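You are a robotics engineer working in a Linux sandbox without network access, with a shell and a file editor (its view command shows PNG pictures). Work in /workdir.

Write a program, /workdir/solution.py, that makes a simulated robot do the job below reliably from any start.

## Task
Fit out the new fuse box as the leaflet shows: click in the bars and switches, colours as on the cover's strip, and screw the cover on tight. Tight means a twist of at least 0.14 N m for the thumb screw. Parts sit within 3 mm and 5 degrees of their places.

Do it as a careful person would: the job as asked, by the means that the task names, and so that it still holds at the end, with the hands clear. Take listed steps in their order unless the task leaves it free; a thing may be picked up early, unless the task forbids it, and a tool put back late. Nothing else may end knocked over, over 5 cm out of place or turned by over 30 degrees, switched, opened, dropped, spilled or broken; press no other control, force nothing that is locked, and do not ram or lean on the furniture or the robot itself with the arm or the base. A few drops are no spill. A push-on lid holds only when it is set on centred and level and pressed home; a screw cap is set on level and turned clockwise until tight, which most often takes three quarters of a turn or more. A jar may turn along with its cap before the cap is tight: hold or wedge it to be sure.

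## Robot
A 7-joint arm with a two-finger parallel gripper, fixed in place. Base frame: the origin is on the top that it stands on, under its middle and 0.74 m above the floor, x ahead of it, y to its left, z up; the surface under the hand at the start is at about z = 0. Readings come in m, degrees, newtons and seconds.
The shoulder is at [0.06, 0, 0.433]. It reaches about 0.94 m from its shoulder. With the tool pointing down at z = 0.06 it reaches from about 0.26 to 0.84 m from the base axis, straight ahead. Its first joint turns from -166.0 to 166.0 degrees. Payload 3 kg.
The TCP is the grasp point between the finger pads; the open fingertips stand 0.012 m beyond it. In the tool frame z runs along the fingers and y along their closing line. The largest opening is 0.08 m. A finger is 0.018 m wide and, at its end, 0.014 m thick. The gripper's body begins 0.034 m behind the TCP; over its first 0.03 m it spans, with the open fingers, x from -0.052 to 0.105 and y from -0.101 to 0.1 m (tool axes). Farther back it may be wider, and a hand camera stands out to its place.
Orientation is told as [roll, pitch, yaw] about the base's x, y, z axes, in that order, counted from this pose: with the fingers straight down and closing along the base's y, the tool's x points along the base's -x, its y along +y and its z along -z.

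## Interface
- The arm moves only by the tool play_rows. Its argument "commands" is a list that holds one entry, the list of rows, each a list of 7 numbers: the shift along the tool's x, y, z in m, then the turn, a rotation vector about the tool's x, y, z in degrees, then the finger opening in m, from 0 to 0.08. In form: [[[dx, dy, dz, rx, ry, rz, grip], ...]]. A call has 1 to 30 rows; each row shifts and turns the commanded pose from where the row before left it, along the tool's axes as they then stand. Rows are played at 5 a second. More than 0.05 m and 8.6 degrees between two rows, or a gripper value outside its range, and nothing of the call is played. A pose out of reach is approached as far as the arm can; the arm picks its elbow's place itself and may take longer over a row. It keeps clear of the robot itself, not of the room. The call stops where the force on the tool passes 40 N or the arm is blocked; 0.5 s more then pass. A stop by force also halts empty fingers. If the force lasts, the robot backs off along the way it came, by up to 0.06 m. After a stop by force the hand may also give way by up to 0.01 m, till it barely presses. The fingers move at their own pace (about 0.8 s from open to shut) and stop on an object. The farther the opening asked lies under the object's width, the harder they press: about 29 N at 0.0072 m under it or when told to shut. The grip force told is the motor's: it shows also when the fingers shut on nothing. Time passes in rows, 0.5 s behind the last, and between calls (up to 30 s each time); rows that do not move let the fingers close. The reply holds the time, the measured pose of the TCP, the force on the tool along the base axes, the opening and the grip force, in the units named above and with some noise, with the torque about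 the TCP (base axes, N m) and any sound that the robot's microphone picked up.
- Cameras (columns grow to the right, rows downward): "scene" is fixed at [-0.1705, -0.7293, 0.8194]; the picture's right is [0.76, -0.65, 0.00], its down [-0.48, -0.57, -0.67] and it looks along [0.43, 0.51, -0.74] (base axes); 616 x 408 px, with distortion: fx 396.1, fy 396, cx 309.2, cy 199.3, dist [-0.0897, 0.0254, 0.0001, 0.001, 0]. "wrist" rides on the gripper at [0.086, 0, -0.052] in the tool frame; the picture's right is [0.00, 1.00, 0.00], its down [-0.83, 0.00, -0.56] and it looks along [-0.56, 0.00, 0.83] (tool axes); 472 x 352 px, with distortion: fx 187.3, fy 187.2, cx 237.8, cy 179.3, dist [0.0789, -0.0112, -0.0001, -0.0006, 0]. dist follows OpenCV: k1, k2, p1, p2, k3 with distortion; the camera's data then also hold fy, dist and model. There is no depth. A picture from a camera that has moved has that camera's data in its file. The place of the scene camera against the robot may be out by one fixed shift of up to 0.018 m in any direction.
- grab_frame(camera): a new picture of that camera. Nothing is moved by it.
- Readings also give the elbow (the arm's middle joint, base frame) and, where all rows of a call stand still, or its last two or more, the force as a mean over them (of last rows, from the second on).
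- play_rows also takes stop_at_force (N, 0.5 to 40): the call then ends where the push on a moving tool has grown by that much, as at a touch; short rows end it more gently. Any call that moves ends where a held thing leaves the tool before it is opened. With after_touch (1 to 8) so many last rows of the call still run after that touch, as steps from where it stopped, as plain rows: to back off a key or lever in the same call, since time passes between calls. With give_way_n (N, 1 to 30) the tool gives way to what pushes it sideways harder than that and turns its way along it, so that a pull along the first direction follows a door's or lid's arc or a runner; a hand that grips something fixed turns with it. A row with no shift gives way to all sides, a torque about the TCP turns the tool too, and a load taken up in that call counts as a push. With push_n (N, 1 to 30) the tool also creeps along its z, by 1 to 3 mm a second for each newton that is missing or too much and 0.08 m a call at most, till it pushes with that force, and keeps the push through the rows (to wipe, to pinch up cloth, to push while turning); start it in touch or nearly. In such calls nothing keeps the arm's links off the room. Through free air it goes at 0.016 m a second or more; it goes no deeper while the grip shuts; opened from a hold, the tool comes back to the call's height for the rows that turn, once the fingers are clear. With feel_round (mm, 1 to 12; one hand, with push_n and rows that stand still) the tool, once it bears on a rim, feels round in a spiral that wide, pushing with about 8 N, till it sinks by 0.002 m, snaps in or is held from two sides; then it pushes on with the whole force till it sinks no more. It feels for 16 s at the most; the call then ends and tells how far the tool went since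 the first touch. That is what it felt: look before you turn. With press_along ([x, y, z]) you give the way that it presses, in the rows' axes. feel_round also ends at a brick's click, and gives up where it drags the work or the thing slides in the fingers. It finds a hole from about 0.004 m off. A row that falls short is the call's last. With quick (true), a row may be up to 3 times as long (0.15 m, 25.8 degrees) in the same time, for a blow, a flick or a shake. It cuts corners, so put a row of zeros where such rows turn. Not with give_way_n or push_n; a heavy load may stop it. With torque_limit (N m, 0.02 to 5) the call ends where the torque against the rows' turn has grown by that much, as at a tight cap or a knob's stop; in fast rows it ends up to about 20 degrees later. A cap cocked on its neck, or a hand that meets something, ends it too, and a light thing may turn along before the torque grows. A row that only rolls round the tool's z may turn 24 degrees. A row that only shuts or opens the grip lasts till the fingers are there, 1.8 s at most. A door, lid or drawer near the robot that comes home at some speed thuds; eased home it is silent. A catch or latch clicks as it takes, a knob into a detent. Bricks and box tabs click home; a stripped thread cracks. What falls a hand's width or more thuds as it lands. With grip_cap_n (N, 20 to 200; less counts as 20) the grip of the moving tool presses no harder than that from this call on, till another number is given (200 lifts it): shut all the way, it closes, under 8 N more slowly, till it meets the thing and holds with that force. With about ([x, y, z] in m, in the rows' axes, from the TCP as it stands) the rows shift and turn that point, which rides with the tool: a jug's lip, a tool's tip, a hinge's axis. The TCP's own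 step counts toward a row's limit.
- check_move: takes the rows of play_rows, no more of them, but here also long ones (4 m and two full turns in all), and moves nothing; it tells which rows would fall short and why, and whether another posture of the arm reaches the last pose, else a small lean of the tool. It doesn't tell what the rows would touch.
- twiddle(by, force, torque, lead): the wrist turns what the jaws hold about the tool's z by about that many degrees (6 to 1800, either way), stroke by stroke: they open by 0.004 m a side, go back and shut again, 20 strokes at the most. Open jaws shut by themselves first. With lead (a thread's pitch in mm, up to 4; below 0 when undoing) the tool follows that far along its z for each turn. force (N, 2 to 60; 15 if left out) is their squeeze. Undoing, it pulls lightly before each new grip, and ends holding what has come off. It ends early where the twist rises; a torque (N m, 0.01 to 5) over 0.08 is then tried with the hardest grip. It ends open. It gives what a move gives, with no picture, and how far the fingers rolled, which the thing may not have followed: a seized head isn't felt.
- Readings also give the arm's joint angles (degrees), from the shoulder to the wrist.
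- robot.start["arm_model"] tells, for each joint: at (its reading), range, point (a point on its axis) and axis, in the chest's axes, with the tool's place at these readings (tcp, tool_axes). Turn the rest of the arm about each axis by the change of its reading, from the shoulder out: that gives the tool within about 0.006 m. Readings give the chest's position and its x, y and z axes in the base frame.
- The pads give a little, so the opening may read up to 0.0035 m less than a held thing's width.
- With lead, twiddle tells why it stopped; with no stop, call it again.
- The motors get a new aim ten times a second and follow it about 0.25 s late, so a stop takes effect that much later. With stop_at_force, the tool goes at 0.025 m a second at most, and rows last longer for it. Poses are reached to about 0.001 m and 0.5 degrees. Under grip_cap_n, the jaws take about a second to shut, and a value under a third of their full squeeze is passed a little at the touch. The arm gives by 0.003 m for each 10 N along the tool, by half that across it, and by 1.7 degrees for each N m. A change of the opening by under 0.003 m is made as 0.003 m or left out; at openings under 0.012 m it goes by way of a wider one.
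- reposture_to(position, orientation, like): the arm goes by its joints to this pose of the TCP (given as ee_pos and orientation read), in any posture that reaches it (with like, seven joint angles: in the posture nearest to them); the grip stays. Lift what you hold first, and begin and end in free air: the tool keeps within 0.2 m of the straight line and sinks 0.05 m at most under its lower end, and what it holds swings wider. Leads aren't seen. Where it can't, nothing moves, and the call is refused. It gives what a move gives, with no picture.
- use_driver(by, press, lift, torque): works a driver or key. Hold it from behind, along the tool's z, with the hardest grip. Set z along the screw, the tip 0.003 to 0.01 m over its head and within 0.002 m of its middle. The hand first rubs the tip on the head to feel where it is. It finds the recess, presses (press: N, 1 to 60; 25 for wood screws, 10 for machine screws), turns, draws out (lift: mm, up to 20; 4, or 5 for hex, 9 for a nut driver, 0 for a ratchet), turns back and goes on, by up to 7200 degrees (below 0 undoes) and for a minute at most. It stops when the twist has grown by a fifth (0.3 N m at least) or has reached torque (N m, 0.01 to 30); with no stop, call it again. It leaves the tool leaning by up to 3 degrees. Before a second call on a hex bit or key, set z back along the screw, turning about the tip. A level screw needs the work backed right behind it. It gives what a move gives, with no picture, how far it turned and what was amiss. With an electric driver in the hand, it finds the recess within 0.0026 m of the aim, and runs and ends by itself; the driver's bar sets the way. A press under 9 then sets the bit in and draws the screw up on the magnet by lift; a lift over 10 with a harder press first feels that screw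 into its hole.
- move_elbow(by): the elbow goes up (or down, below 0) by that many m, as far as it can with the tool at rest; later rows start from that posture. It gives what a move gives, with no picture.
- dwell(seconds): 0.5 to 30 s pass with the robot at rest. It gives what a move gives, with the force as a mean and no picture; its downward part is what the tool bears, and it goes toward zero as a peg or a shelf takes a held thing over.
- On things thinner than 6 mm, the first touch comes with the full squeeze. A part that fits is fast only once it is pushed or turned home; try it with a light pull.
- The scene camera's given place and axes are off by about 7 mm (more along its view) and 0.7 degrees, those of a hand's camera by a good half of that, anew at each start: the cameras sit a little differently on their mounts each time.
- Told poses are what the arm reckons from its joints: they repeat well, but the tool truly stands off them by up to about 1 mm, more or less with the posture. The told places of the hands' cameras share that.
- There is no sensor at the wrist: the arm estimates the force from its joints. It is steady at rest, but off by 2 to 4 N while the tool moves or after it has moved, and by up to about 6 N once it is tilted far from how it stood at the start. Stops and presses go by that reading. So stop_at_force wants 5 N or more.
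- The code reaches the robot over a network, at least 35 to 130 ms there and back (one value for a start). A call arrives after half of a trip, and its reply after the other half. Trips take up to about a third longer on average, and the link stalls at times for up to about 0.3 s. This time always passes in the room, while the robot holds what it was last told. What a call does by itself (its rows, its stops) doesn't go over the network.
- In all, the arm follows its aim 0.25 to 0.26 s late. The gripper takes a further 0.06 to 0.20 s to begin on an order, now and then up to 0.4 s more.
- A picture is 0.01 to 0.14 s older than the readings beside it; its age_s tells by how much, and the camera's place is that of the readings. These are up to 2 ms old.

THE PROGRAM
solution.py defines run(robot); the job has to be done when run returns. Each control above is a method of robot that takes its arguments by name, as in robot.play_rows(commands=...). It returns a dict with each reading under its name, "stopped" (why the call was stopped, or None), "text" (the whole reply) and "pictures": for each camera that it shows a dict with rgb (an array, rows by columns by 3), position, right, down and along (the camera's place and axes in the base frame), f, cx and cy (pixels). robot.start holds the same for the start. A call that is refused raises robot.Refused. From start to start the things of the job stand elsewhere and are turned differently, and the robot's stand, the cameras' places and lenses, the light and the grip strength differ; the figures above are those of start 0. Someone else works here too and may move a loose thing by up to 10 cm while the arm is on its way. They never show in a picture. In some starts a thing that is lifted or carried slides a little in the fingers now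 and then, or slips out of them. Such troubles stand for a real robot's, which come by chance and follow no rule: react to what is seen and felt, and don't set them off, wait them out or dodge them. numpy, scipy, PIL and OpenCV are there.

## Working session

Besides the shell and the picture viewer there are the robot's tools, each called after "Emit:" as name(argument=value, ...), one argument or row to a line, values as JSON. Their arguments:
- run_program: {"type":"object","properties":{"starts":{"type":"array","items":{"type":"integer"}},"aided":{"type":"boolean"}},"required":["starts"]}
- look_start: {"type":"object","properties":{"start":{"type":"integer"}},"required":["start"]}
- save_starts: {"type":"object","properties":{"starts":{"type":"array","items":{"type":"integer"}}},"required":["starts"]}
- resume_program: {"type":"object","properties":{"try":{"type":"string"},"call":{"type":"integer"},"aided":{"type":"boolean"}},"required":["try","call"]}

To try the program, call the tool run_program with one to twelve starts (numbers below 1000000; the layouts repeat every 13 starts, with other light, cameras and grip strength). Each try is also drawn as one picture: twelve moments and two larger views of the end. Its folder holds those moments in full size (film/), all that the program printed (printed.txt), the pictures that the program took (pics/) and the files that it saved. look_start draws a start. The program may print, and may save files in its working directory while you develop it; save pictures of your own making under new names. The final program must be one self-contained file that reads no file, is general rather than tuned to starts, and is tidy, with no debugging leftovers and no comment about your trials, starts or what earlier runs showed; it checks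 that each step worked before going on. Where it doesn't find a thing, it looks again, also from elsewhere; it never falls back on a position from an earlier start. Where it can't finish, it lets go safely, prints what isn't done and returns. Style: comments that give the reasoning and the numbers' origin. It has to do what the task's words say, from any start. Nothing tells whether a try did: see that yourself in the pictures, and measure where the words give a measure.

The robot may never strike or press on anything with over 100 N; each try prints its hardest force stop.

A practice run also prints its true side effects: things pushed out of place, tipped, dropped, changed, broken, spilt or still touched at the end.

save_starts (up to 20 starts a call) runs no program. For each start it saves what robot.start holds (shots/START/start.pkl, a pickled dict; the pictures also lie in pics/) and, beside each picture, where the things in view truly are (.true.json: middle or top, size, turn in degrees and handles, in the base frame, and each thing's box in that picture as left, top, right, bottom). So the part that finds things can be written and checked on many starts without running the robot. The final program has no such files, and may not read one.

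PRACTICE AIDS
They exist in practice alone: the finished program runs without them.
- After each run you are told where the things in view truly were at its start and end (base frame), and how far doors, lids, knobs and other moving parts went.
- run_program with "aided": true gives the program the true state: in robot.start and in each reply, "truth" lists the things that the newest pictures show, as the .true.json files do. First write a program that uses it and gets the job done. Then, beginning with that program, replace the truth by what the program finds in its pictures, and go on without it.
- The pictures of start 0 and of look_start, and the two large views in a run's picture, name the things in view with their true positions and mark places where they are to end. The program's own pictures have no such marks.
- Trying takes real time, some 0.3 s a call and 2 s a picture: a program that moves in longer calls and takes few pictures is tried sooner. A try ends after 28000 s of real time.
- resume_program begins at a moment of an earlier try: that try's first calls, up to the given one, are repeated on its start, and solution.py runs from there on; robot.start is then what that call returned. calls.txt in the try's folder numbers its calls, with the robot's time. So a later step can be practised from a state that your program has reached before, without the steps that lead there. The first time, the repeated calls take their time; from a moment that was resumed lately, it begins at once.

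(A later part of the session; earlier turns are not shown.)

```bash
cd /workdir; cat src/c_vision.py
```

```text
# ------------------------------------------------------------------ pictures

class Eye:
    """What all wrist pictures share: the camera's told mount and the correction found for it."""

    def __init__(self, mount):
        self.mount, self.fix, self.calibrated = mount, np.eye(4), False


def camera_pose(picture):
    pose = shift(*np.array(picture['position']) * 1000)
    pose[:3, :3] = Rotation.from_matrix(np.array([picture[k] for k in ('right', 'down', 'along')]).T).as_matrix()
    return pose


class Photo:
    """A wrist picture, scaled so that white is about 1 in each colour."""

    def __init__(self, picture, eye, tcp, opening):
        # The camera's told place strays from the tool's by up to 1 mm with the posture. Moves count from
        # the tool's, so that is used, with the camera's axes, which are told more finely.
        self.eye, self.tool = eye, camera_pose(picture) @ inverse(eye.mount)
        self.tool[:3, 3] = tcp
        self.focal = np.array([picture['f'], picture.get('fy', picture['f'])])
        self.centre = np.array([picture['cx'], picture['cy']])
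        self.lens = np.array(picture.get('dist', np.zeros(5)))[:4]
        # Drawn a little too large, the fingers also cover the blur round their outline.
        self.fingers = Thing('fingers', finger_shape(round(opening), 1.2), self.tool)
        rgb = np.asarray(picture['rgb'], np.float32)
        self.size = np.array(rgb.shape[1::-1])
        # The fingers and the kit are white, so the brightest unclipped pixels give the light's colour.
        pixels = cv2.blur(rgb, (3, 3))[::2, ::2].reshape(-1, 3)
        darkest = np.where(pixels.max(1) < 250, pixels.min(1), 0)
        self.image = rgb / np.median(pixels[darkest >= np.percentile(darkest, 96)], 0).clip(1)

    @property
    def pose(self):
        return self.tool @ self.eye.mount @ self.eye.fix

    def project(self, points):
        local = carry(inverse(self.pose), points)
        x, y = (local[..., k] / np.maximum(local[..., 2], 1e-3) for k in (0, 1))
        r2 = np.minimum(x * x + y * y, 4)
        k1, k2, p1, p2 = self.lens
        radial = 1 + k1 * r2 + k2 * r2 * r2
        return self.centre + self.focal * np.stack([x * radial + 2 * p1 * x * y + p2 * (r2 + 2 * x * x),
                                                    y * radial + 2 * p2 * x * y + p1 * (r2 + 2 * y * y)], -1)

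    def inside(self, pixels, border=3):
        return ((pixels > border) & (pixels < self.size - 1 - border)).all(-1)

    def free_of(self, things):
        """A mask of the pixels that neither the fingers nor these things cover."""
        mask = np.ones(self.image.shape[:2], np.float32)
        for thing in (self.fingers, *things):
            for corners in thing.shape.corners:
                points = carry(thing.pose, corners)
                ahead = carry(inverse(self.pose), points)[:, 2] > 5
                if ahead.sum() > 2:
                    pixels = self.project(points[ahead]).clip(-3000, 3000)
                    cv2.fillConvexPoly(mask, cv2.convexHull(np.round(pixels).astype(np.int32)), 0)
        return mask

    def sample(self, pixels, image=None):
        pixels = pixels.astype(np.float32)
        return cv2.remap(self.image if image is None else image, pixels[..., 0], pixels[..., 1],
                         cv2.INTER_CUBIC, borderMode=cv2.BORDER_REPLICATE)


def hue(rgb):
    """Colours with their brightness taken out."""
    level = rgb.mean(-1, keepdims=True).clip(0)
    return (rgb - level) / (level + .12)


def render(origin, rays, things):
    """Distance, expected colour, surface normal and index of the thing (-1: the table) along each ray."""
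    depth = origin[2] / np.maximum(-rays[:, 2], 1e-3) + 5
    colour, normal = np.tile(TONES['table'], (len(rays), 1)), np.tile((0., 0., 1.), (len(rays), 1))
    which = np.full(len(rays), -1)
    for index, thing in enumerate(things):
        offset = thing.middle - origin
        close = np.nonzero(offset @ offset - np.maximum(rays @ offset, 0) ** 2 < thing.shape.radius ** 2 + 1)[0]
        if len(close):
            reach, plane = thing.shape.trace(carry(inverse(thing.pose), origin), rays[close] @ thing.pose[:3, :3])
            nearer = reach < depth[close]
            hit, plane = close[nearer], plane[nearer]
            depth[hit], which[hit] = reach[nearer], index
            normal[hit] = thing.shape.normals[plane] @ thing.pose[:3, :3].T
            # The light comes from above: sides show about 70 % as bright as tops.
            colour[hit] = thing.shape.tones[plane] * (.7 + .3 * normal[hit, 2:].clip(0))
    return depth, colour, normal, which


class Outline:
    """The edge points of a thing that a photo should show, and how the colour changes across each."""

    def __init__(self, photo, thing, others, spacing=3.0):
        self.photo, self.thing = photo, thing
        shape, origin = thing.shape, photo.pose[:3, 3]
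        points, tangents = carry(thing.pose, shape.points), shape.tangents @ thing.pose[:3, :3].T
        pixels = photo.project(points)
        stretch = np.linalg.norm(photo.project(points + tangents) - pixels, axis=1)
        stride = np.maximum(1, np.round(spacing / EDGE_STEP / np.maximum(stretch, .05)))
        keep = np.nonzero(photo.inside(pixels, 5) & (shape.ranks % stride == 0) & (stretch > .1))[0]
        points, tangents = points[keep], tangents[keep]
        reach = np.linalg.norm(points - origin, axis=1)
        rays = unit(points - origin)
        # One ray to the edge itself and one most of a pixel to either side of it.
        across = unit(np.cross(rays, tangents))
        aside = across * .7 / photo.focal[0]
        depth, colour, normal, which = (part.reshape(3, len(keep), *part.shape[1:]) for part in render(
            origin, unit(np.concatenate([rays, rays - aside, rays + aside])), [thing, photo.fingers, *others]))
        change = colour[2] - colour[1]
        plain = (abs(change).max(1) < .05) & ((normal[1] * normal[2]).sum(1) > .8) & (abs(depth[1] - depth[2]) < 4 + reach / 80)
        blocked = (depth[0] < reach - .8) | ((which != 0) & (depth < reach)).any(0) | (which == 1).any(0)
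        good = ~plain & ~blocked & (which[1:] == 0).any(0)
        self.points, self.tangents = shape.points[keep[good]], shape.tangents[keep[good]]
        # A shadow keeps the hue but can outweigh a small step in brightness.
        step = np.log(colour[2].mean(1) / colour[1].mean(1))[:, None]
        self.across, self.change = across[good], (hue(colour[2]) - hue(colour[1]) + .3 * (step - step.clip(-.35, .35)))[good]
        # Between like colours only shading marks an edge, and it may go either way.
        tones = colour / (.7 + .3 * normal[..., 2:].clip(0))
        self.strong = (np.linalg.norm([tones[2] - tones[1], change], axis=2).min(0) > .27 * tones[1:].mean((0, 2)) + .05)[good]

    def match(self, radius):
        """Look for each edge within radius pixels along its normal."""
        photo, pose = self.photo, self.thing.pose
        points = carry(pose, self.points)
        pixels = photo.project(points)
        along = unit(photo.project(points + self.tangents @ pose[:3, :3].T) - pixels)
        self.normals = along[:, ::-1] * (1, -1)
        self.normals *= np.sign(((photo.project(points + self.across) - pixels) * self.normals).sum(1))[:, None]
        steps = np.arange(-radius - 2.5, radius + 2.51, .5)
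        line = pixels[:, None] + steps[:, None] * self.normals[:, None]
        profile = sum(photo.sample(line + k * along[:, None]) for k in (-1, 0, 1)) / 3
        # The lens blurs light, not pixel values; squaring undoes the gamma that would shift each edge.
        level = profile.mean((1, 2), keepdims=True)
        light, hues = (profile ** 2).mean(2, keepdims=True) / (2 * level * (level + .3) + .01), hue(profile)
        # The camera blurs hue more than brightness, so hue is compared over three pixels, brightness over one.
        fine = light[:, 4:-2] - light[:, 2:-4]
        slope = fine + .5 * (hues[:, 6:] - hues[:, :-6])
        wanted = (slope * unit(self.change)[:, None]).sum(2)
        slope = np.where(self.strong[:, None], wanted + np.minimum(wanted, abs(fine[..., 0])), np.linalg.norm(slope, axis=2))
        before, peak, after, steps = slope[:, :-2], slope[:, 1:-1], slope[:, 2:], steps[4:-4]
        merit = np.where((peak >= before) & (peak > after), peak * np.exp(-.5 * (steps / (.6 * radius)) ** 2), -1)
        best = np.arange(len(points)), merit.argmax(1)
        before, peak, after = before[best], peak[best], after[best]
        self.offsets = steps[best[1]] + .25 * (before - after) / np.minimum(before - 2 * peak + after, -1e-6)
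        self.found = (merit[best] > 0) & (peak > .03)
        self.weights = self.found * np.where(self.strong, 1, .4) * np.clip(peak / .15, 0, 1)
        self.targets = pixels + self.offsets[:, None] * self.normals

    def equations(self):
        """Misses in pixels and their rates of change with the thing's and the camera's six motions."""
        photo, pose = self.photo, self.thing.pose
        points = carry(pose, self.points)
        pixels = photo.project(points)
        pull = np.stack([((photo.project(points + step) - pixels) * self.normals).sum(1) * 10
                         for step in np.eye(3) / 10], 1)
        rates = [np.c_[push, np.radians(np.cross(local, push))] for push, local in (
            (pull @ pose[:3, :3], self.points), (-pull @ photo.pose[:3, :3], carry(inverse(photo.pose), points)))]
        return ((pixels - self.targets) * self.normals).sum(1), *rates


# How far each of a thing's six motions (mm and degrees, in the base frame) is expected to be off.
ON_TABLE = (30, 30, .02, .02, .02, 15)


def fit(things, photos, others=(), slack=ON_TABLE, radii=(5, 3, 2, 2), calibrate=False, frame=np.eye(4)):
    """Move the things (and, to calibrate, the camera on its mount) until their edges lie on those in the photos.

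    slack counts along the axes of frame. Returns for each thing the share of its clear edges
    that was found within a pixel, and their number."""
    eye, count = photos[0].eye, len(things)
    homes = [thing.pose for thing in things]
    stiffness = np.r_[np.tile(1 / np.array(slack, float) ** 2, count), np.array([8., 8, 8, 1, 1, 1]) ** -2 if calibrate else [1e9] * 6]
    axes = [np.kron(np.eye(2), home[:3, :3].T @ frame[:3, :3]) for home in homes]
    start, state = eye.fix, np.zeros(6 * count + 6)
    for index, radius in enumerate(radii):
        if index in (0, len(radii) // 2):
            outlines = [(k, Outline(photo, thing, [t for t in (*things, *others) if t is not thing]))
                        for k, thing in enumerate(things) for photo in photos
                        if photo.inside(photo.project(carry(thing.pose, thing.shape.points[::20]))).any()]
            outlines = [(k, outline) for k, outline in outlines if len(outline.points)]
        for _, outline in outlines:
            outline.match(radius)
        for _ in range(3):
            matrix, vector = np.diag(stiffness), stiffness * state
            for k, outline in outlines:
                miss, own, camera = outline.equations()
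                rates = np.c_[own @ axes[k], camera]
                # Neighbouring points err alike, so each counts as good to about a pixel only.
                weights = outline.weights / (1 + (miss / max(.4, radius / 4)) ** 2)
                slots = np.r_[6 * k:6 * k + 6, 6 * count:6 * count + 6]
                matrix[np.ix_(slots, slots)] += rates.T @ (rates * weights[:, None])
                vector[slots] += rates.T @ (miss * weights)
            state -= np.linalg.solve(matrix, vector)
            for k, thing in enumerate(things):
                thing.pose = homes[k] @ untwist(axes[k] @ state[6 * k:6 * k + 6])
            if calibrate:
                eye.fix = start @ untwist(state[-6:])
    hits, totals = np.zeros(count), np.zeros(count)
    for k, outline in outlines:
        outline.match(2)
        hits[k] += (outline.strong & outline.found & (abs(outline.offsets) < 1)).sum()
        totals[k] += outline.strong.sum()
    return hits / np.maximum(totals, 1), totals


def shade(rgb):
    """Colours as brightness and two hue numbers, weighted so that a shadow changes them little."""
    level = rgb.mean(-1).clip(0) + .15
    return np.stack([.4 * np.log(level), (rgb[..., 0] - rgb[..., 1]) / level, (rgb[..., 1] - rgb[..., 2]) / level], -1)


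def affinity(rgb, tone):
    """1 for the tone, 0 for the table's colour and for others as far from it."""
    wanted = shade(np.array(TONES[tone]) * .9)
    return (1.2 - np.linalg.norm(shade(rgb) - wanted, axis=-1)
            / np.linalg.norm(shade(np.array(TONES['table']) * .9) - wanted)).clip(0, 1)


def colours_of(thing, tone, photos, others):
    """The colours that each photo shows where the thing should have this tone."""
    steps = np.arange(-thing.shape.radius, thing.shape.radius, max(1.5, thing.shape.radius / 30))
    found = []
    for photo in photos:
        origin = photo.pose[:3, 3]
        right = unit(np.cross(thing.middle - origin, photo.pose[:3, 1]))
        points = thing.middle + steps[:, None, None] * unit(np.cross(thing.middle - origin, right)) + steps[:, None] * right
        pixels = photo.project(points)
        inside = photo.inside(pixels)
        if inside.any():
            _, colour, _, which = render(origin, unit(points[inside] - origin), [thing, photo.fingers, *others])
            chosen = (which == 0) & (abs(unit(colour) - unit(np.array(TONES[tone]))).max(1) < 1e-4)
            if chosen.sum() > 8:
                found.append(photo.sample(pixels)[inside][chosen])
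    return found


def hue_cost(samples, tone):
    """How badly the colours seen fit a tone. Glare adds white, so the most colourful view counts."""
    def tint(rgb):
        return np.stack([rgb[..., 0] - rgb[..., 1], rgb[..., 1] - rgb[..., 2]], -1) / (rgb.mean(-1, keepdims=True) + .2)
    seen = max((tint(colours).mean(0) for colours in samples), key=np.linalg.norm, default=np.zeros(2))
    strength = min(np.linalg.norm(seen) / .25, 1)
    if tone == 'black':
        return strength
    return (1 - strength) * .7 + min(strength * np.linalg.norm(unit(seen) - unit(tint(np.array(TONES[tone])))), 1.2)


def square_grid(centre, count, cell, z):
    steps = np.arange(-count, count + 1) * cell
    x, y = np.meshgrid(centre[0] + steps, centre[1] + steps)
    return np.stack([x, y, np.full_like(x, z)], -1)


def traits(rgb, tone):
    """Three numbers for each pixel: how like the tone it is, and the direction of any edge through it.

    Directions are doubled, so an edge reads the same whichever side the shadow darkens."""
    rgb = np.float32(rgb)
    across, down = (cv2.Sobel(shade(cv2.GaussianBlur(rgb, (0, 0), .6)) * np.float32((1.6, 1, 1)), -1, *order, scale=1 / 8) for order in ((1, 0), (0, 1)))
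    xx, yy, xy = ((a * b).sum(-1) for a, b in ((across, across), (down, down), (across, down)))
    strength = xx + yy + .05 ** 2
    return cv2.GaussianBlur(np.float32(np.stack([.6 * affinity(rgb, tone), (xx - yy) / strength, 2 * xy / strength], -1)), (0, 0), 1)


class Finder:
    """Looks for a model at every turn about z: photos are laid flat at its height and correlated with it as drawn."""

    def __init__(self, model, photos, others):
        self.model, self.tone = model, model.shape.tone
        # Standing upright, the kit's parts look nearly the same after half a turn.
        self.yaws = range(0, 180 if model.pose[2, 2] > .99 else 360, 10)
        points = carry(model.pose, model.shape.points)
        self.level = min(.75 * points[:, 2].max(), 52) if points[:, 2].max() < 150 else 0
        self.extent = np.linalg.norm(points[points[:, 2] < 100, :2], axis=1).max() + 20
        self.cell = float(np.clip(self.extent / 22, 3, 9))
        self.layers = [(photo, photo.free_of(others), cv2.GaussianBlur(photo.image, (0, 0), self.cell / 6))
                       for photo in photos]

    def peaks(self, centre, reach):
        """Scores and poses of the best matches within reach of centre."""
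        half, span = math.ceil(self.extent / self.cell) + 2, math.ceil(reach / self.cell)
        grid, patch = (square_grid(centre, count, self.cell, self.level) for count in (half + span, half))
        views = []
        for photo, mask, image in self.layers:
            pixels = photo.project(grid)
            free = cv2.erode(np.float32(photo.sample(pixels, mask) * photo.inside(pixels) > .5), np.ones((3, 3)))
            origin = photo.pose[:3, 3]
            steepness = -unit(grid[half + span, half + span] - origin)[2]
            if free.mean() * steepness > .08:
                views.append((free.mean() * steepness ** 2, origin, free, free[..., None] * traits(photo.sample(pixels, image), self.tone)))
        views = sorted(views, key=lambda view: -view[0])[:3]
        # A tile without the tone, or without edges, holds nothing.
        if not any(((seen[..., 0] > .2) & (np.hypot(seen[..., 1], seen[..., 2]) > .3))[half // 2:-half // 2, half // 2:-half // 2].sum() > 15
                   for *_, seen in views):
            return []

        def slide(image, kernel):
            return cv2.matchTemplate(image, kernel, cv2.TM_CCORR)

        best, best_yaw = np.zeros((2, 2 * span + 1, 2 * span + 1))
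        for yaw in self.yaws:
            thing = self.model.at(upright(*centre[:2], yaw) @ self.model.pose)
            joint = seen_spread = drawn_spread = whole = 0
            for _, origin, free, seen in views:
                _, colour, _, which = render(origin, unit(patch - origin).reshape(-1, 3), [thing])
                drawn = traits(colour.reshape(patch.shape) * .9, self.tone)
                # Only a band along the model's edges counts; its plain faces may bear print.
                rim = np.minimum(*(cv2.dilate(np.float32(part), np.ones((5, 5))) for part in (
                    (which == 0).reshape(patch.shape[:2]), np.hypot(drawn[..., 1], drawn[..., 2]) > .1)))
                drawn[..., 0] -= (drawn[..., 0] * rim).sum() / max(rim.sum(), 1)
                drawn *= rim[..., None]
                count, power = slide(free, rim) + 1e-3, (drawn * drawn).sum(-1)
                total = slide(seen[..., 0].copy(), rim)
                joint += slide(seen, drawn) - total * slide(free, drawn[..., 0].copy()) / count
                seen_spread += slide((seen * seen).sum(-1), rim) - total * total / count + .02 * count
                drawn_spread += slide(free, power)
                whole = max(whole, power.sum())
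            # The added share of one whole view keeps a glimpse of a corner from scoring high.
            score = joint / np.sqrt(seen_spread.clip(1e-3) * (drawn_spread.clip(0) + .3 * whole + 1e-3))
            best_yaw[score > best] = yaw
            best = np.maximum(best, score)
        rows, columns = np.nonzero((best == cv2.dilate(best, np.ones((5, 5)))) & (best > .25))
        return [(best[r, c], upright(*grid[r + half, c + half, :2], best_yaw[r, c]) @ self.model.pose)
                for r, c in zip(rows, columns)]

    def search(self, centre, reach):
        """The same over a wide area, tile by tile, since the view of a thing changes with its place."""
        tile = min(reach, 1.4 * self.extent)
        steps = np.arange(-round(reach / tile / 2 - .01), round(reach / tile / 2 - .01) + 1) * 2 * tile
        found = [peak for x in steps for y in steps if math.hypot(x, y) < reach + tile
                 for peak in self.peaks((centre[0] + x, centre[1] + y), tile)]
        return sorted(found, key=lambda peak: -peak[0])
```

```bash
cd /workdir; cat dev/hook.py; cat dev/mk.py dev/ed.py dev/lg dev/lq; cat dev/e9.py; cat dev/lib.py; ls runs
```

```text
# ================= development hook =================
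import pickle,time,traceback,sys
np.set_printoptions(precision=1,suppress=True,linewidth=200)
_LOG=open('log.txt','w');_D=[0];_X=[0];_N=[0];_P=[0];_J=[None];_T0=time.process_time()
def log(*a): print(f'{_N[0]:4d} '+' '*_D[0],*a,file=_LOG,flush=True)
def _f(x):
    if isinstance(x,Thing): return f'{x.name}@{twist(x.pose).round(1)}'
    if isinstance(x,np.ndarray): return str(twist(x).round(1)) if x.shape==(4,4) else str(x.round(1))
    if isinstance(x,(list,tuple)): return '['+','.join(_f(v) for v in x[:3])+']'
    if isinstance(x,float): return f'{x:.2f}'
    return '' if callable(x) or hasattr(x,'__next__') or isinstance(x,(Photo,dict)) else str(x)
def _wrap(cls,name,after=None):
    f=getattr(cls,name)
    def g(self,*a,**k):
        log(name,*map(_f,a));_D[0]+=1
        try:
            r=f(self,*a,**k)
            if after: after(self,r,*a)
            return r
        except Trouble as t:
            if not hasattr(t,'told'): t.told=1;log('TROUBLE',t)
            raise
        finally: _D[0]-=1
    setattr(cls,name,g)
def _state(job):
    return dict(things=[(t.name,t.shape.prisms,t.pose,t.colours,t.lost) for t in job.bench.things],wanted=job.bench.wanted,fix=job.eye.fix,mount=job.eye.mount,
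      table=job.table and (job.table.grid,job.table.mask),slots=job.slots,done=job.done,call=_N[0],aim=job.arm.aim,pose=job.arm.pose,grip=job.arm.grip,
      held=job.held and job.bench.things.index(job.held),hold=job.grip and tuple(job.grip))
def _restore(job,s):
    job.bench.things=[]
    for n,p,T,c,l in s['things']:
        t=Thing(n,Shape(p),T);t.colours,t.lost=c,l;job.bench.things.append(t)
    job.bench.wanted=s['wanted'];job.eye.fix=s['fix'];job.eye.mount=s['mount'];job.eye.calibrated=True;job.slots=s['slots'];job.done=s['done']
    job.table=Table.__new__(Table);job.table.grid,job.table.mask=s['table'];job.arm.grip=s['grip']
    job.held=None if s['held'] is None else job.bench.things[s['held']];job.grip=s['hold'] and Grip(*s['hold'])
class _Spy:
    def __init__(s,r): s.r=r;s.start=r.start;s.Refused=r.Refused
    def __getattr__(s,n):
        def g(**k):
            r=getattr(s.r,n)(**k);_N[0]+=1
            o={a:b for a,b in k.items() if a not in('commands','press_along')}
            if n=='grab_frame':
                _P[0]+=1
                if _J[0].table: pickle.dump(dict(pic=dict(r['pictures']['wrist']),pose=_J[0].arm.pose,width=_J[0].arm.width,state={**_state(_J[0]),'table':None,'things':[(*t[:3],[],t[4]) for t in _state(_J[0])['things']]}),open(f'p{_N[0]:04d}.pkl','wb'))
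                else: pickle.dump(dict(pic=dict(r['pictures']['wrist']),pose=_J[0].arm.pose,width=_J[0].arm.width),open(f'p{_N[0]:04d}.pkl','wb'))
                log('photo')
            elif n=='check_move':
                if 'fall short' in r['text']: log('CHECK',r['text'][:260].replace('\n',' '))
            elif o or r['stopped'] or r.get('heard') or n!='play_rows':
                log('>',n[:7],o,np.array(r['ee_pos'])*1000,'F',r['ft_force'],'w',round(r['width']*1000,1),'STOP '+str(r['stopped'])[:110] if r['stopped'] else '','HEARD '+str(r['heard']) if r.get('heard') else '',' | '.join(l for l in r['text'].split('\n') if not l.startswith(('joint','mean f','stops so','clock','ee_pos','ft_force','width','elbow','chest','heard','stopped','grasp_f'))) if n in('twiddle','reposture_to') or 'feel_round' in k or 'torque_limit' in k else '')
            return r
        return g
def _things(job,*_):
    log('fix',_f(job.eye.fix),'cpu',round(time.process_time()-_T0))
    for t in job.bench.things: log(_f(t),min(('blue','black','green','yellow','orange','red','purple'),key=lambda c:hue_cost(t.colours,c)) if t.colours else '')
_wrap(Job,'survey',_things)
for _n in 'untwist shift_cover complete set_aside drag put_down make_way fit_bar fit_switch fit_cover bring fit_screw tighten'.split():
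    if hasattr(Job,_n): _wrap(Job,_n)
_wrap(Job,'find_again',lambda j,r,t:log('found',_f(t)))
_wrap(Job,'read_cover',lambda j,r:log(j.slots and [s[0] for s in j.slots]))
_wrap(Job,'place_box',lambda j,r:log('merit',round(box_merit(j.bench.box.pose,j.bench.tall)),_f(j.bench.box)))
_wrap(Job,'grasp',lambda j,r,*a:log('NO REACH') if not r else log('grip',_f(j.grip.pose@FINGERS_DOWN),'w',round(j.arm.width,1),'q',j.arm.reply['joint angles']))
_wrap(Job,'push_home',lambda j,r,*a:log('clicked' if r else 'NO CLICK',_f(inverse(j.bench.box.pose)@j.held.pose)))
_fit=fit;_last=[]
def fit(things,*a,**k):
    r=_fit(things,*a,**k);_last.append((round(float(r[0][0]),2),int(r[1][0])));return r
_refresh=Bench.refresh
def _r(self,t,ph):
    T=t.pose;_last.clear();r=_refresh(self,t,ph);d=apart(T,t.pose)
    if r is False or d[0]>2 or d[1]>2 or t.name=='box': log('refresh',t.name,r,_last,'moved',twist(inverse(T)@t.pose).round(1))
    return r
Bench.refresh=_r
_mh=Job.measure_hold
def _m(self,ph):
    T=self.grip.pose;_last.clear();_mh(self,ph);log('hold',_last,_f(self.grip.pose@FINGERS_DOWN))
Job.measure_hold=_m
_play=Arm.play
def _p(self,poses,**o):
    r=_play(self,poses,**o)
    if not r and not self.reply['stopped'] and 'push_n' not in o: log('SHORT',_f(poses[-1]),_f(self.pose),self.reply['joint angles'],self.reply['text'][:200].replace('\n',' '))
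    return r
Arm.play=_p
_persist=Job.persist;_K=[0]
def _ps(self,action,*a):
    _K[0]+=1;pickle.dump(_state(self),open(f's{_K[0]:02d}.pkl','wb'));log('=== step',_K[0],'clock',self.arm.reply['clock'],'cpu',round(time.process_time()-_T0))
    if _K[0]>STOP_AFTER: raise Trouble('dev stop')
    if _K[0]>=SKIP_TO: _persist(self,action,*a)
Job.persist=_ps
_init=Job.__init__
def _i(self,robot):
    _init(self,robot);_J[0]=self
    if STATE: s=pickle.loads(STATE);_restore(self,s);_N[0]=s['call']+_X[0]
Job.__init__=_i
_run=run
def run(robot):
    spy=_Spy(robot)
    if STATE:
        Job.survey=lambda s:None
        if 'wrist' not in robot.start.get('pictures',{}): spy.start={**robot.start,'pictures':robot.grab_frame(camera='wrist')['pictures']};_X[0]=1
    try: _run(spy)
    except Exception: log(traceback.format_exc());print(traceback.format_exc()[-600:])
    log('END photos',_P[0],'cpu',round(time.process_time()-_T0),'clock',_J[0].arm.reply['clock'])
"""mk.py [final] | [stop=N] [state=runs/X/sNN.pkl] [extra=file]"""
import sys,glob,pickle,os
os.chdir('/workdir')
o=dict(a.split('=') for a in sys.argv[1:] if '=' in a)
s=''.join(open(f).read() for f in sorted(glob.glob('src/[0a-z]_*.py')))
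if 'final' not in sys.argv:
    if 'extra' in o: s+='\n'+open(o['extra']).read()
    st=None;k=0
    if 'state' in o:
        d=pickle.load(open(o['state'],'rb'))
        if 'pic' in d:
            d=d['state'];f=[f for f in sorted(glob.glob(os.path.dirname(o['state'])+'/s[0-9]*.pkl')) if pickle.load(open(f,'rb'))['call']<=d['call']][-1];e=pickle.load(open(f,'rb'));d['table']=e['table'];o['state']=f
            d['things']=[(*t[:3],min((u for u in e['things'] if u[0]==t[0]),key=lambda u:abs(u[2]-t[2]).sum())[3],t[4]) for t in d['things']]
        st=pickle.dumps(d);k=int(o['state'][-6:-4]);print('resume at call',d['call'],'step',k)
    s+=f'\nSTOP_AFTER={o.get("stop",99)}\nSKIP_TO={k}\nSTATE={st!r}\n'+open('dev/hook.py').read()
open('solution.py','w').write(s);compile(s,'solution.py','exec')
def sub(f,a,b,n=1):
    f='/workdir/'+(f if '/' in f else {'a':'src/a_geom.py','b':'src/b_shapes.py','c':'src/c_vision.py','d':'src/d_arm.py','e':'src/e_bench.py','f':'src/f_plan.py','g':'src/g_hands.py','h':'src/h_job.py'}[f])
    s=open(f).read();assert s.count(a)>=1,(f,a);open(f,'w').write(s.replace(a,b) if n==0 else s.replace(a,b,n))
def between(f,a,b,new):
    f='/workdir/'+(f if '/' in f else {'a':'src/a_geom.py','b':'src/b_shapes.py','c':'src/c_vision.py','d':'src/d_arm.py','e':'src/e_bench.py','f':'src/f_plan.py','g':'src/g_hands.py','h':'src/h_job.py'}[f])
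    s=open(f).read();i=s.index(a);j=s.index(b,i) if b else len(s);open(f,'w').write(s[:i]+new+s[j:])
#!/bin/bash
# lg RUN [width] : compact log
f=$(ls -d /workdir/runs/$1*/ | head -1)log.txt
grep -v ' photo$\|complete \[[a-z ]*\]$' $f | sed -E 's/ +/ /g; s/\[ /[/g; s/-0\. /0 /g; s/\. / /g; s/stopped in row [0-9]+: //; s/; the commanded pose is now.* (HEARD|orient)/ \1/; s/play_ro //; s/stop_at_force/saf/; s/the force on the tool changed by as much as was asked.*/touch/' | cut -c1-${2:-170}
#!/bin/bash
# lq RUN [width]: only the unusual lines
/workdir/dev/lg $1 ${2:-150} | grep -v "^ *[0-9]* > {'saf': 9}.*w [0-9.]* $\|^ *[0-9]* bring\|^ *[0-9]* grasp \|^ *[0-9]* hold\|refresh box [TN]\|push_home\|^ *[0-9]* > {'push_n'.*\(w [0-9.]* \(HEARD snap \)\?$\|it sank\)\|refresh .* True.*moved \[[-0-9. ]* \(-\?17[5-9]\|-\?180\|-\?[0-4]\)\(\.[0-9]\)\? *\]\|^ *[0-9]* [a-z ]*@\|make_way\|fit_switch\|NO REACH\|> move_el"
def _probe(self,k):
    if k%2==0 or self.arm.reply['stopped']:
        r=self.arm.robot.r.grab_frame(camera='scene');_N[0]+=1;log('truth',k,[(t['name'][:5],t['centre'],t['yaw'],t['tilt'],t['foot_top_z']) for t in r['truth'] if t['name'] in('thumb screw','front cover') and t['centre'][2]>.05])
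Job.probe=_probe
_t=Job.tighten
def _tt(self,x):
    _t(self,x)
    for tq in ((.22,.22,.3,.4,.5,.65,.8,1,1.3) if x>0 else ()):
        self.arm.go(self.screw_tool(x));self.arm.twiddle(by=60,force=15,torque=tq,lead=.8);_probe(self,0)
    return True
Job.tighten=_tt
def _steps(self):
    yield 'the cover', self.fit_cover
    for x in (-POST_X, POST_X):
        yield 'a thumb screw', functools.partial(self.fit_screw, x)
        yield 'tight', functools.partial(self.tighten, x)
Job.steps=_steps
"""offline helpers: exec the sources, load saved photos and truth"""
import glob,pickle,json,sys,time,os
_src=''.join(open(f).read() for f in sorted(glob.glob('/workdir/src/[a-z]_*.py')))
open('/tmp/sol_dev.py','w').write(_src)
exec(compile(_src,'/tmp/sol_dev.py','exec'))
np.set_printoptions(precision=2,suppress=True,linewidth=170)
MOUNT=np.eye(4);MOUNT[:3,:3]=Rotation.from_matrix(np.array([[0,1,0],[-.827,0,-.5622],[-.5622,0,.827]]).T).as_matrix();MOUNT[:3,3]=86.5,0,-52
def load(files,eye=None):
    out=[]
    for f in files:
        d=pickle.load(open(f,'rb'))
        if 'pose' not in d:
            d['pose']=shift(*np.array(d['ee'])*1000);d['pose'][:3,:3]=Rotation.from_euler('xyz',d['ori'],degrees=True).as_matrix();d['pose']=d['pose']@FINGERS_DOWN;d['width']*=1000
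        if eye is None: eye=Eye(inverse(d['pose'])@camera_pose(d['pic']))
        p=Photo(d['pic'],eye,d['pose'][:3,3],d['width']);p.name=f.split('/')[-1][:-4];p.d=d;out.append(p)
    return out
def truth(n):
    out=[]
    for t in json.load(open(f'/workdir/shots/{n%13}/pics/000_scene.true.json'))['things']:
        T=upright(t['centre'][0]*1000,t['centre'][1]*1000,t['yaw']);nm=t['name']
        if nm=='back box': out.append(Thing('box',box_shape(),T))
        elif nm=='front cover': out.append(Thing('cover',cover_shape(),T))
        elif nm=='busbar': out.append(Thing(nm,busbar_shape(),T))
        elif nm.endswith(' bar'): out.append(Thing(nm,bar_shape(BAR_SEATS[nm][3]),T))
        elif nm=='thumb screw':
            if not any(o.name==RACK for o in out): out+= [Thing(RACK,rack_shape(),T@shift(25)),Thing(SCREW,screw_shape(),T@shift(0,0,8)),Thing(SCREW,screw_shape(),T@shift(50,0,8))]
        elif nm=='screw rack': pass
        else:
            c={'mains':'red','trip':'purple'}.get(nm.split()[0],nm.split()[0])
            out.append(MODELS[WIDE if c in('red','purple') else NARROW].at(T));out[-1].colour=c
    return out
def draw(photo,things,sc=3,crop=None,at=None,others=()):
    im=cv2.resize(np.ascontiguousarray((photo.image[:,:,::-1]*215).clip(0,255).astype(np.uint8)),None,fx=sc,fy=sc,interpolation=cv2.INTER_CUBIC)
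    for t in things:
        o=Outline(photo,t,[x for x in (*things,*others) if x is not t],spacing=2)
        if not len(o.points): continue
        o.match(2);uv=photo.project(carry(t.pose,o.points))
        for q,s,f,off in zip((uv+.5)*sc-.5,o.strong,o.found,o.offsets):
            cv2.circle(im,(int(q[0]*8),int(q[1]*8)),7,((0,255,0) if f and abs(off)<1 else (0,0,255)) if s else (255,200,0),-1,cv2.LINE_AA,3)
    if crop:
        c=photo.project(things[0].middle if at is None else np.array(at,float))*sc; im=cv2.getRectSubPix(im,(crop,crop) if np.isscalar(crop) else crop,(float(c[0]),float(c[1])))
    return im
from sheet import sheet
def show(ims,cols,scale=1,names=None): sheet(ims,cols,scale,'/workdir/v/a.png',names)
def pv(T): return np.r_[T[:3,3],yaw_of(T)].round(2)
def edge_report(thing,photos,others=(),least=12,thr=.25):
    sh=thing.shape;eid=np.cumsum(np.r_[0,np.diff(sh.ranks)!=1]);key={tuple(p.round(3))+tuple(t.round(2)):e for p,t,e in zip(sh.points,sh.tangents,eid)}
    rows={};bias=[]
    for ph in photos:
        o=Outline(ph,thing,others,spacing=2)
        if not len(o.points): continue
        o.match(3);m,a,_=o.equations()
        for i in np.nonzero(o.weights>.15)[0]:
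            rows.setdefault(key[tuple(o.points[i].round(3))+tuple(o.tangents[i].round(2))],[]).append((*a[i,:3],m[i],o.strong[i]))
            if o.strong[i]: bias.append(m[i]*np.sign(o.change[i].sum()))
    print('bias toward dark px',np.median(bias).round(3))
    for e,r in rows.items():
        r=np.array(r)
        if len(r)<least: continue
        d=np.zeros(3)
        for _ in range(8):
            w=1/(1+((r[:,3]+r[:,:3]@d)/.3)**2);d=-np.linalg.solve(r[:,:3].T@(r[:,:3]*w[:,None])+np.eye(3)*.3,r[:,:3].T@(w*r[:,3]))
        P=sh.points[eid==e]
        if np.linalg.norm(d)>thr: print(P.mean(0),'t',sh.tangents[eid==e][0].round(0),'n',len(r),'S' if r[:,4].mean()>.5 else '-','move',d,'fit',w.mean().round(2))
def state(f):
    """photo + bench as the program had them when it took that photo"""
    d=pickle.load(open(f,'rb'));s=d['state'];eye=Eye(s['mount']);eye.fix=s['fix'];eye.calibrated=True
    ph=load([f],eye)[0];b=Bench()
    for n,p,T,c,l in s['things']:
        t=Thing(n,Shape(p),T);t.lost=l;b.things.append(t)
    b.held=None if s['held'] is None else b.things[s['held']];b.grip=s['hold'] and Grip(*s['hold'])
    return ph,b
def shapefit(build,par,obs,sig=1.0,radii=(4,3,3,2,2,2)):
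    """obs: [thing, photos, others, slack(6, own axes)]; par: dict"""
    names=list(par);p0=np.array([par[k] for k in names],float);p=p0.copy();n=len(p);homes=[o[0].pose for o in obs];st=np.zeros((len(obs),6))
    for rad in radii:
        sh=build(**dict(zip(names,p)));D=[]
        for k in range(n):
            q=p.copy();q[k]+=1e-4;s2=build(**dict(zip(names,q)))
            if len(s2.points)!=len(sh.points): q[k]-=2e-4;s2=build(**dict(zip(names,q)))
            D.append((s2.points-sh.points)/(q[k]-p[k]))
        D=np.stack(D,-1);key={tuple(a.round(4))+tuple(t.round(2)):i for i,(a,t) in enumerate(zip(sh.points,sh.tangents))}
        rows=[];W=[];M=[];hit=[]
        for j,(t,phs,oth,slack) in enumerate(obs):
            t.shape=sh;h=[]
            for ph in phs:
                o=Outline(ph,t,oth,spacing=2)
                if not len(o.points): continue
                o.match(rad);m,a,_=o.equations();idx=[key[tuple(a_.round(4))+tuple(t_.round(2))] for a_,t_ in zip(o.points,o.tangents)]
                R=np.zeros((len(m),n+6*len(obs)));R[:,:n]=np.einsum('ij,ijk->ik',a[:,:3],D[idx]);R[:,n+6*j:n+6*j+6]=a
                rows.append(R);W.append(o.weights);M.append(m);h+=list((o.found&(abs(o.offsets)<1))[o.strong])
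            hit.append(np.mean(h) if h else 0)
        R=np.concatenate(rows);W=np.concatenate(W);M=np.concatenate(M);K=np.r_[np.full(n,1/sig**2),np.concatenate([1/np.array(o[3],float)**2 for o in obs])];x0=np.r_[p-p0,st.ravel()];d=np.zeros(len(K))
        for _ in range(5):
            w=W/(1+((M+R@d)/max(.4,rad/4))**2);A=R.T@(R*w[:,None])+np.diag(K);d=-np.linalg.solve(A,R.T@(w*M)+K*x0)
        p+=d[:n];st+=d[n:].reshape(-1,6)
        for o,hm,s in zip(obs,homes,st): o[0].pose=hm@untwist(s)
    sd=np.sqrt(np.diag(np.linalg.inv(A)));shapefit.p=p
    print(' '.join(f'{k}={v:.2f}({s:.2f})' for k,v,s in zip(names,p,sd)));print('hit',np.round(hit,2));return st
def sstate(f):
    s=pickle.load(open(f,'rb'));tb=Table.__new__(Table);tb.grid,tb.mask=s['table'];b=Bench()
    for n,p,T,c,l in s['things']:
        t=Thing(n,Shape(p),T);t.lost=l;t.colours=c;b.things.append(t)
    return b,tb
002_start2
003_start1
004_start1
005_start11
006_start11
007_start1
008_start11
009_start11
010_start13
010_start14
010_start15
010_start16
010_start17
010_start18
010_start19
010_start20
010_start21
010_start22
010_start23
010_start24
011_start11
012_start11
013_start11
014_start11
015_start12
015_start2
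016_start2
017_start12
018_start12
019_start12
020_start12
021_start13
021_start14
021_start15
021_start25
022_start15
022_start25
023_start15
024_start15
```

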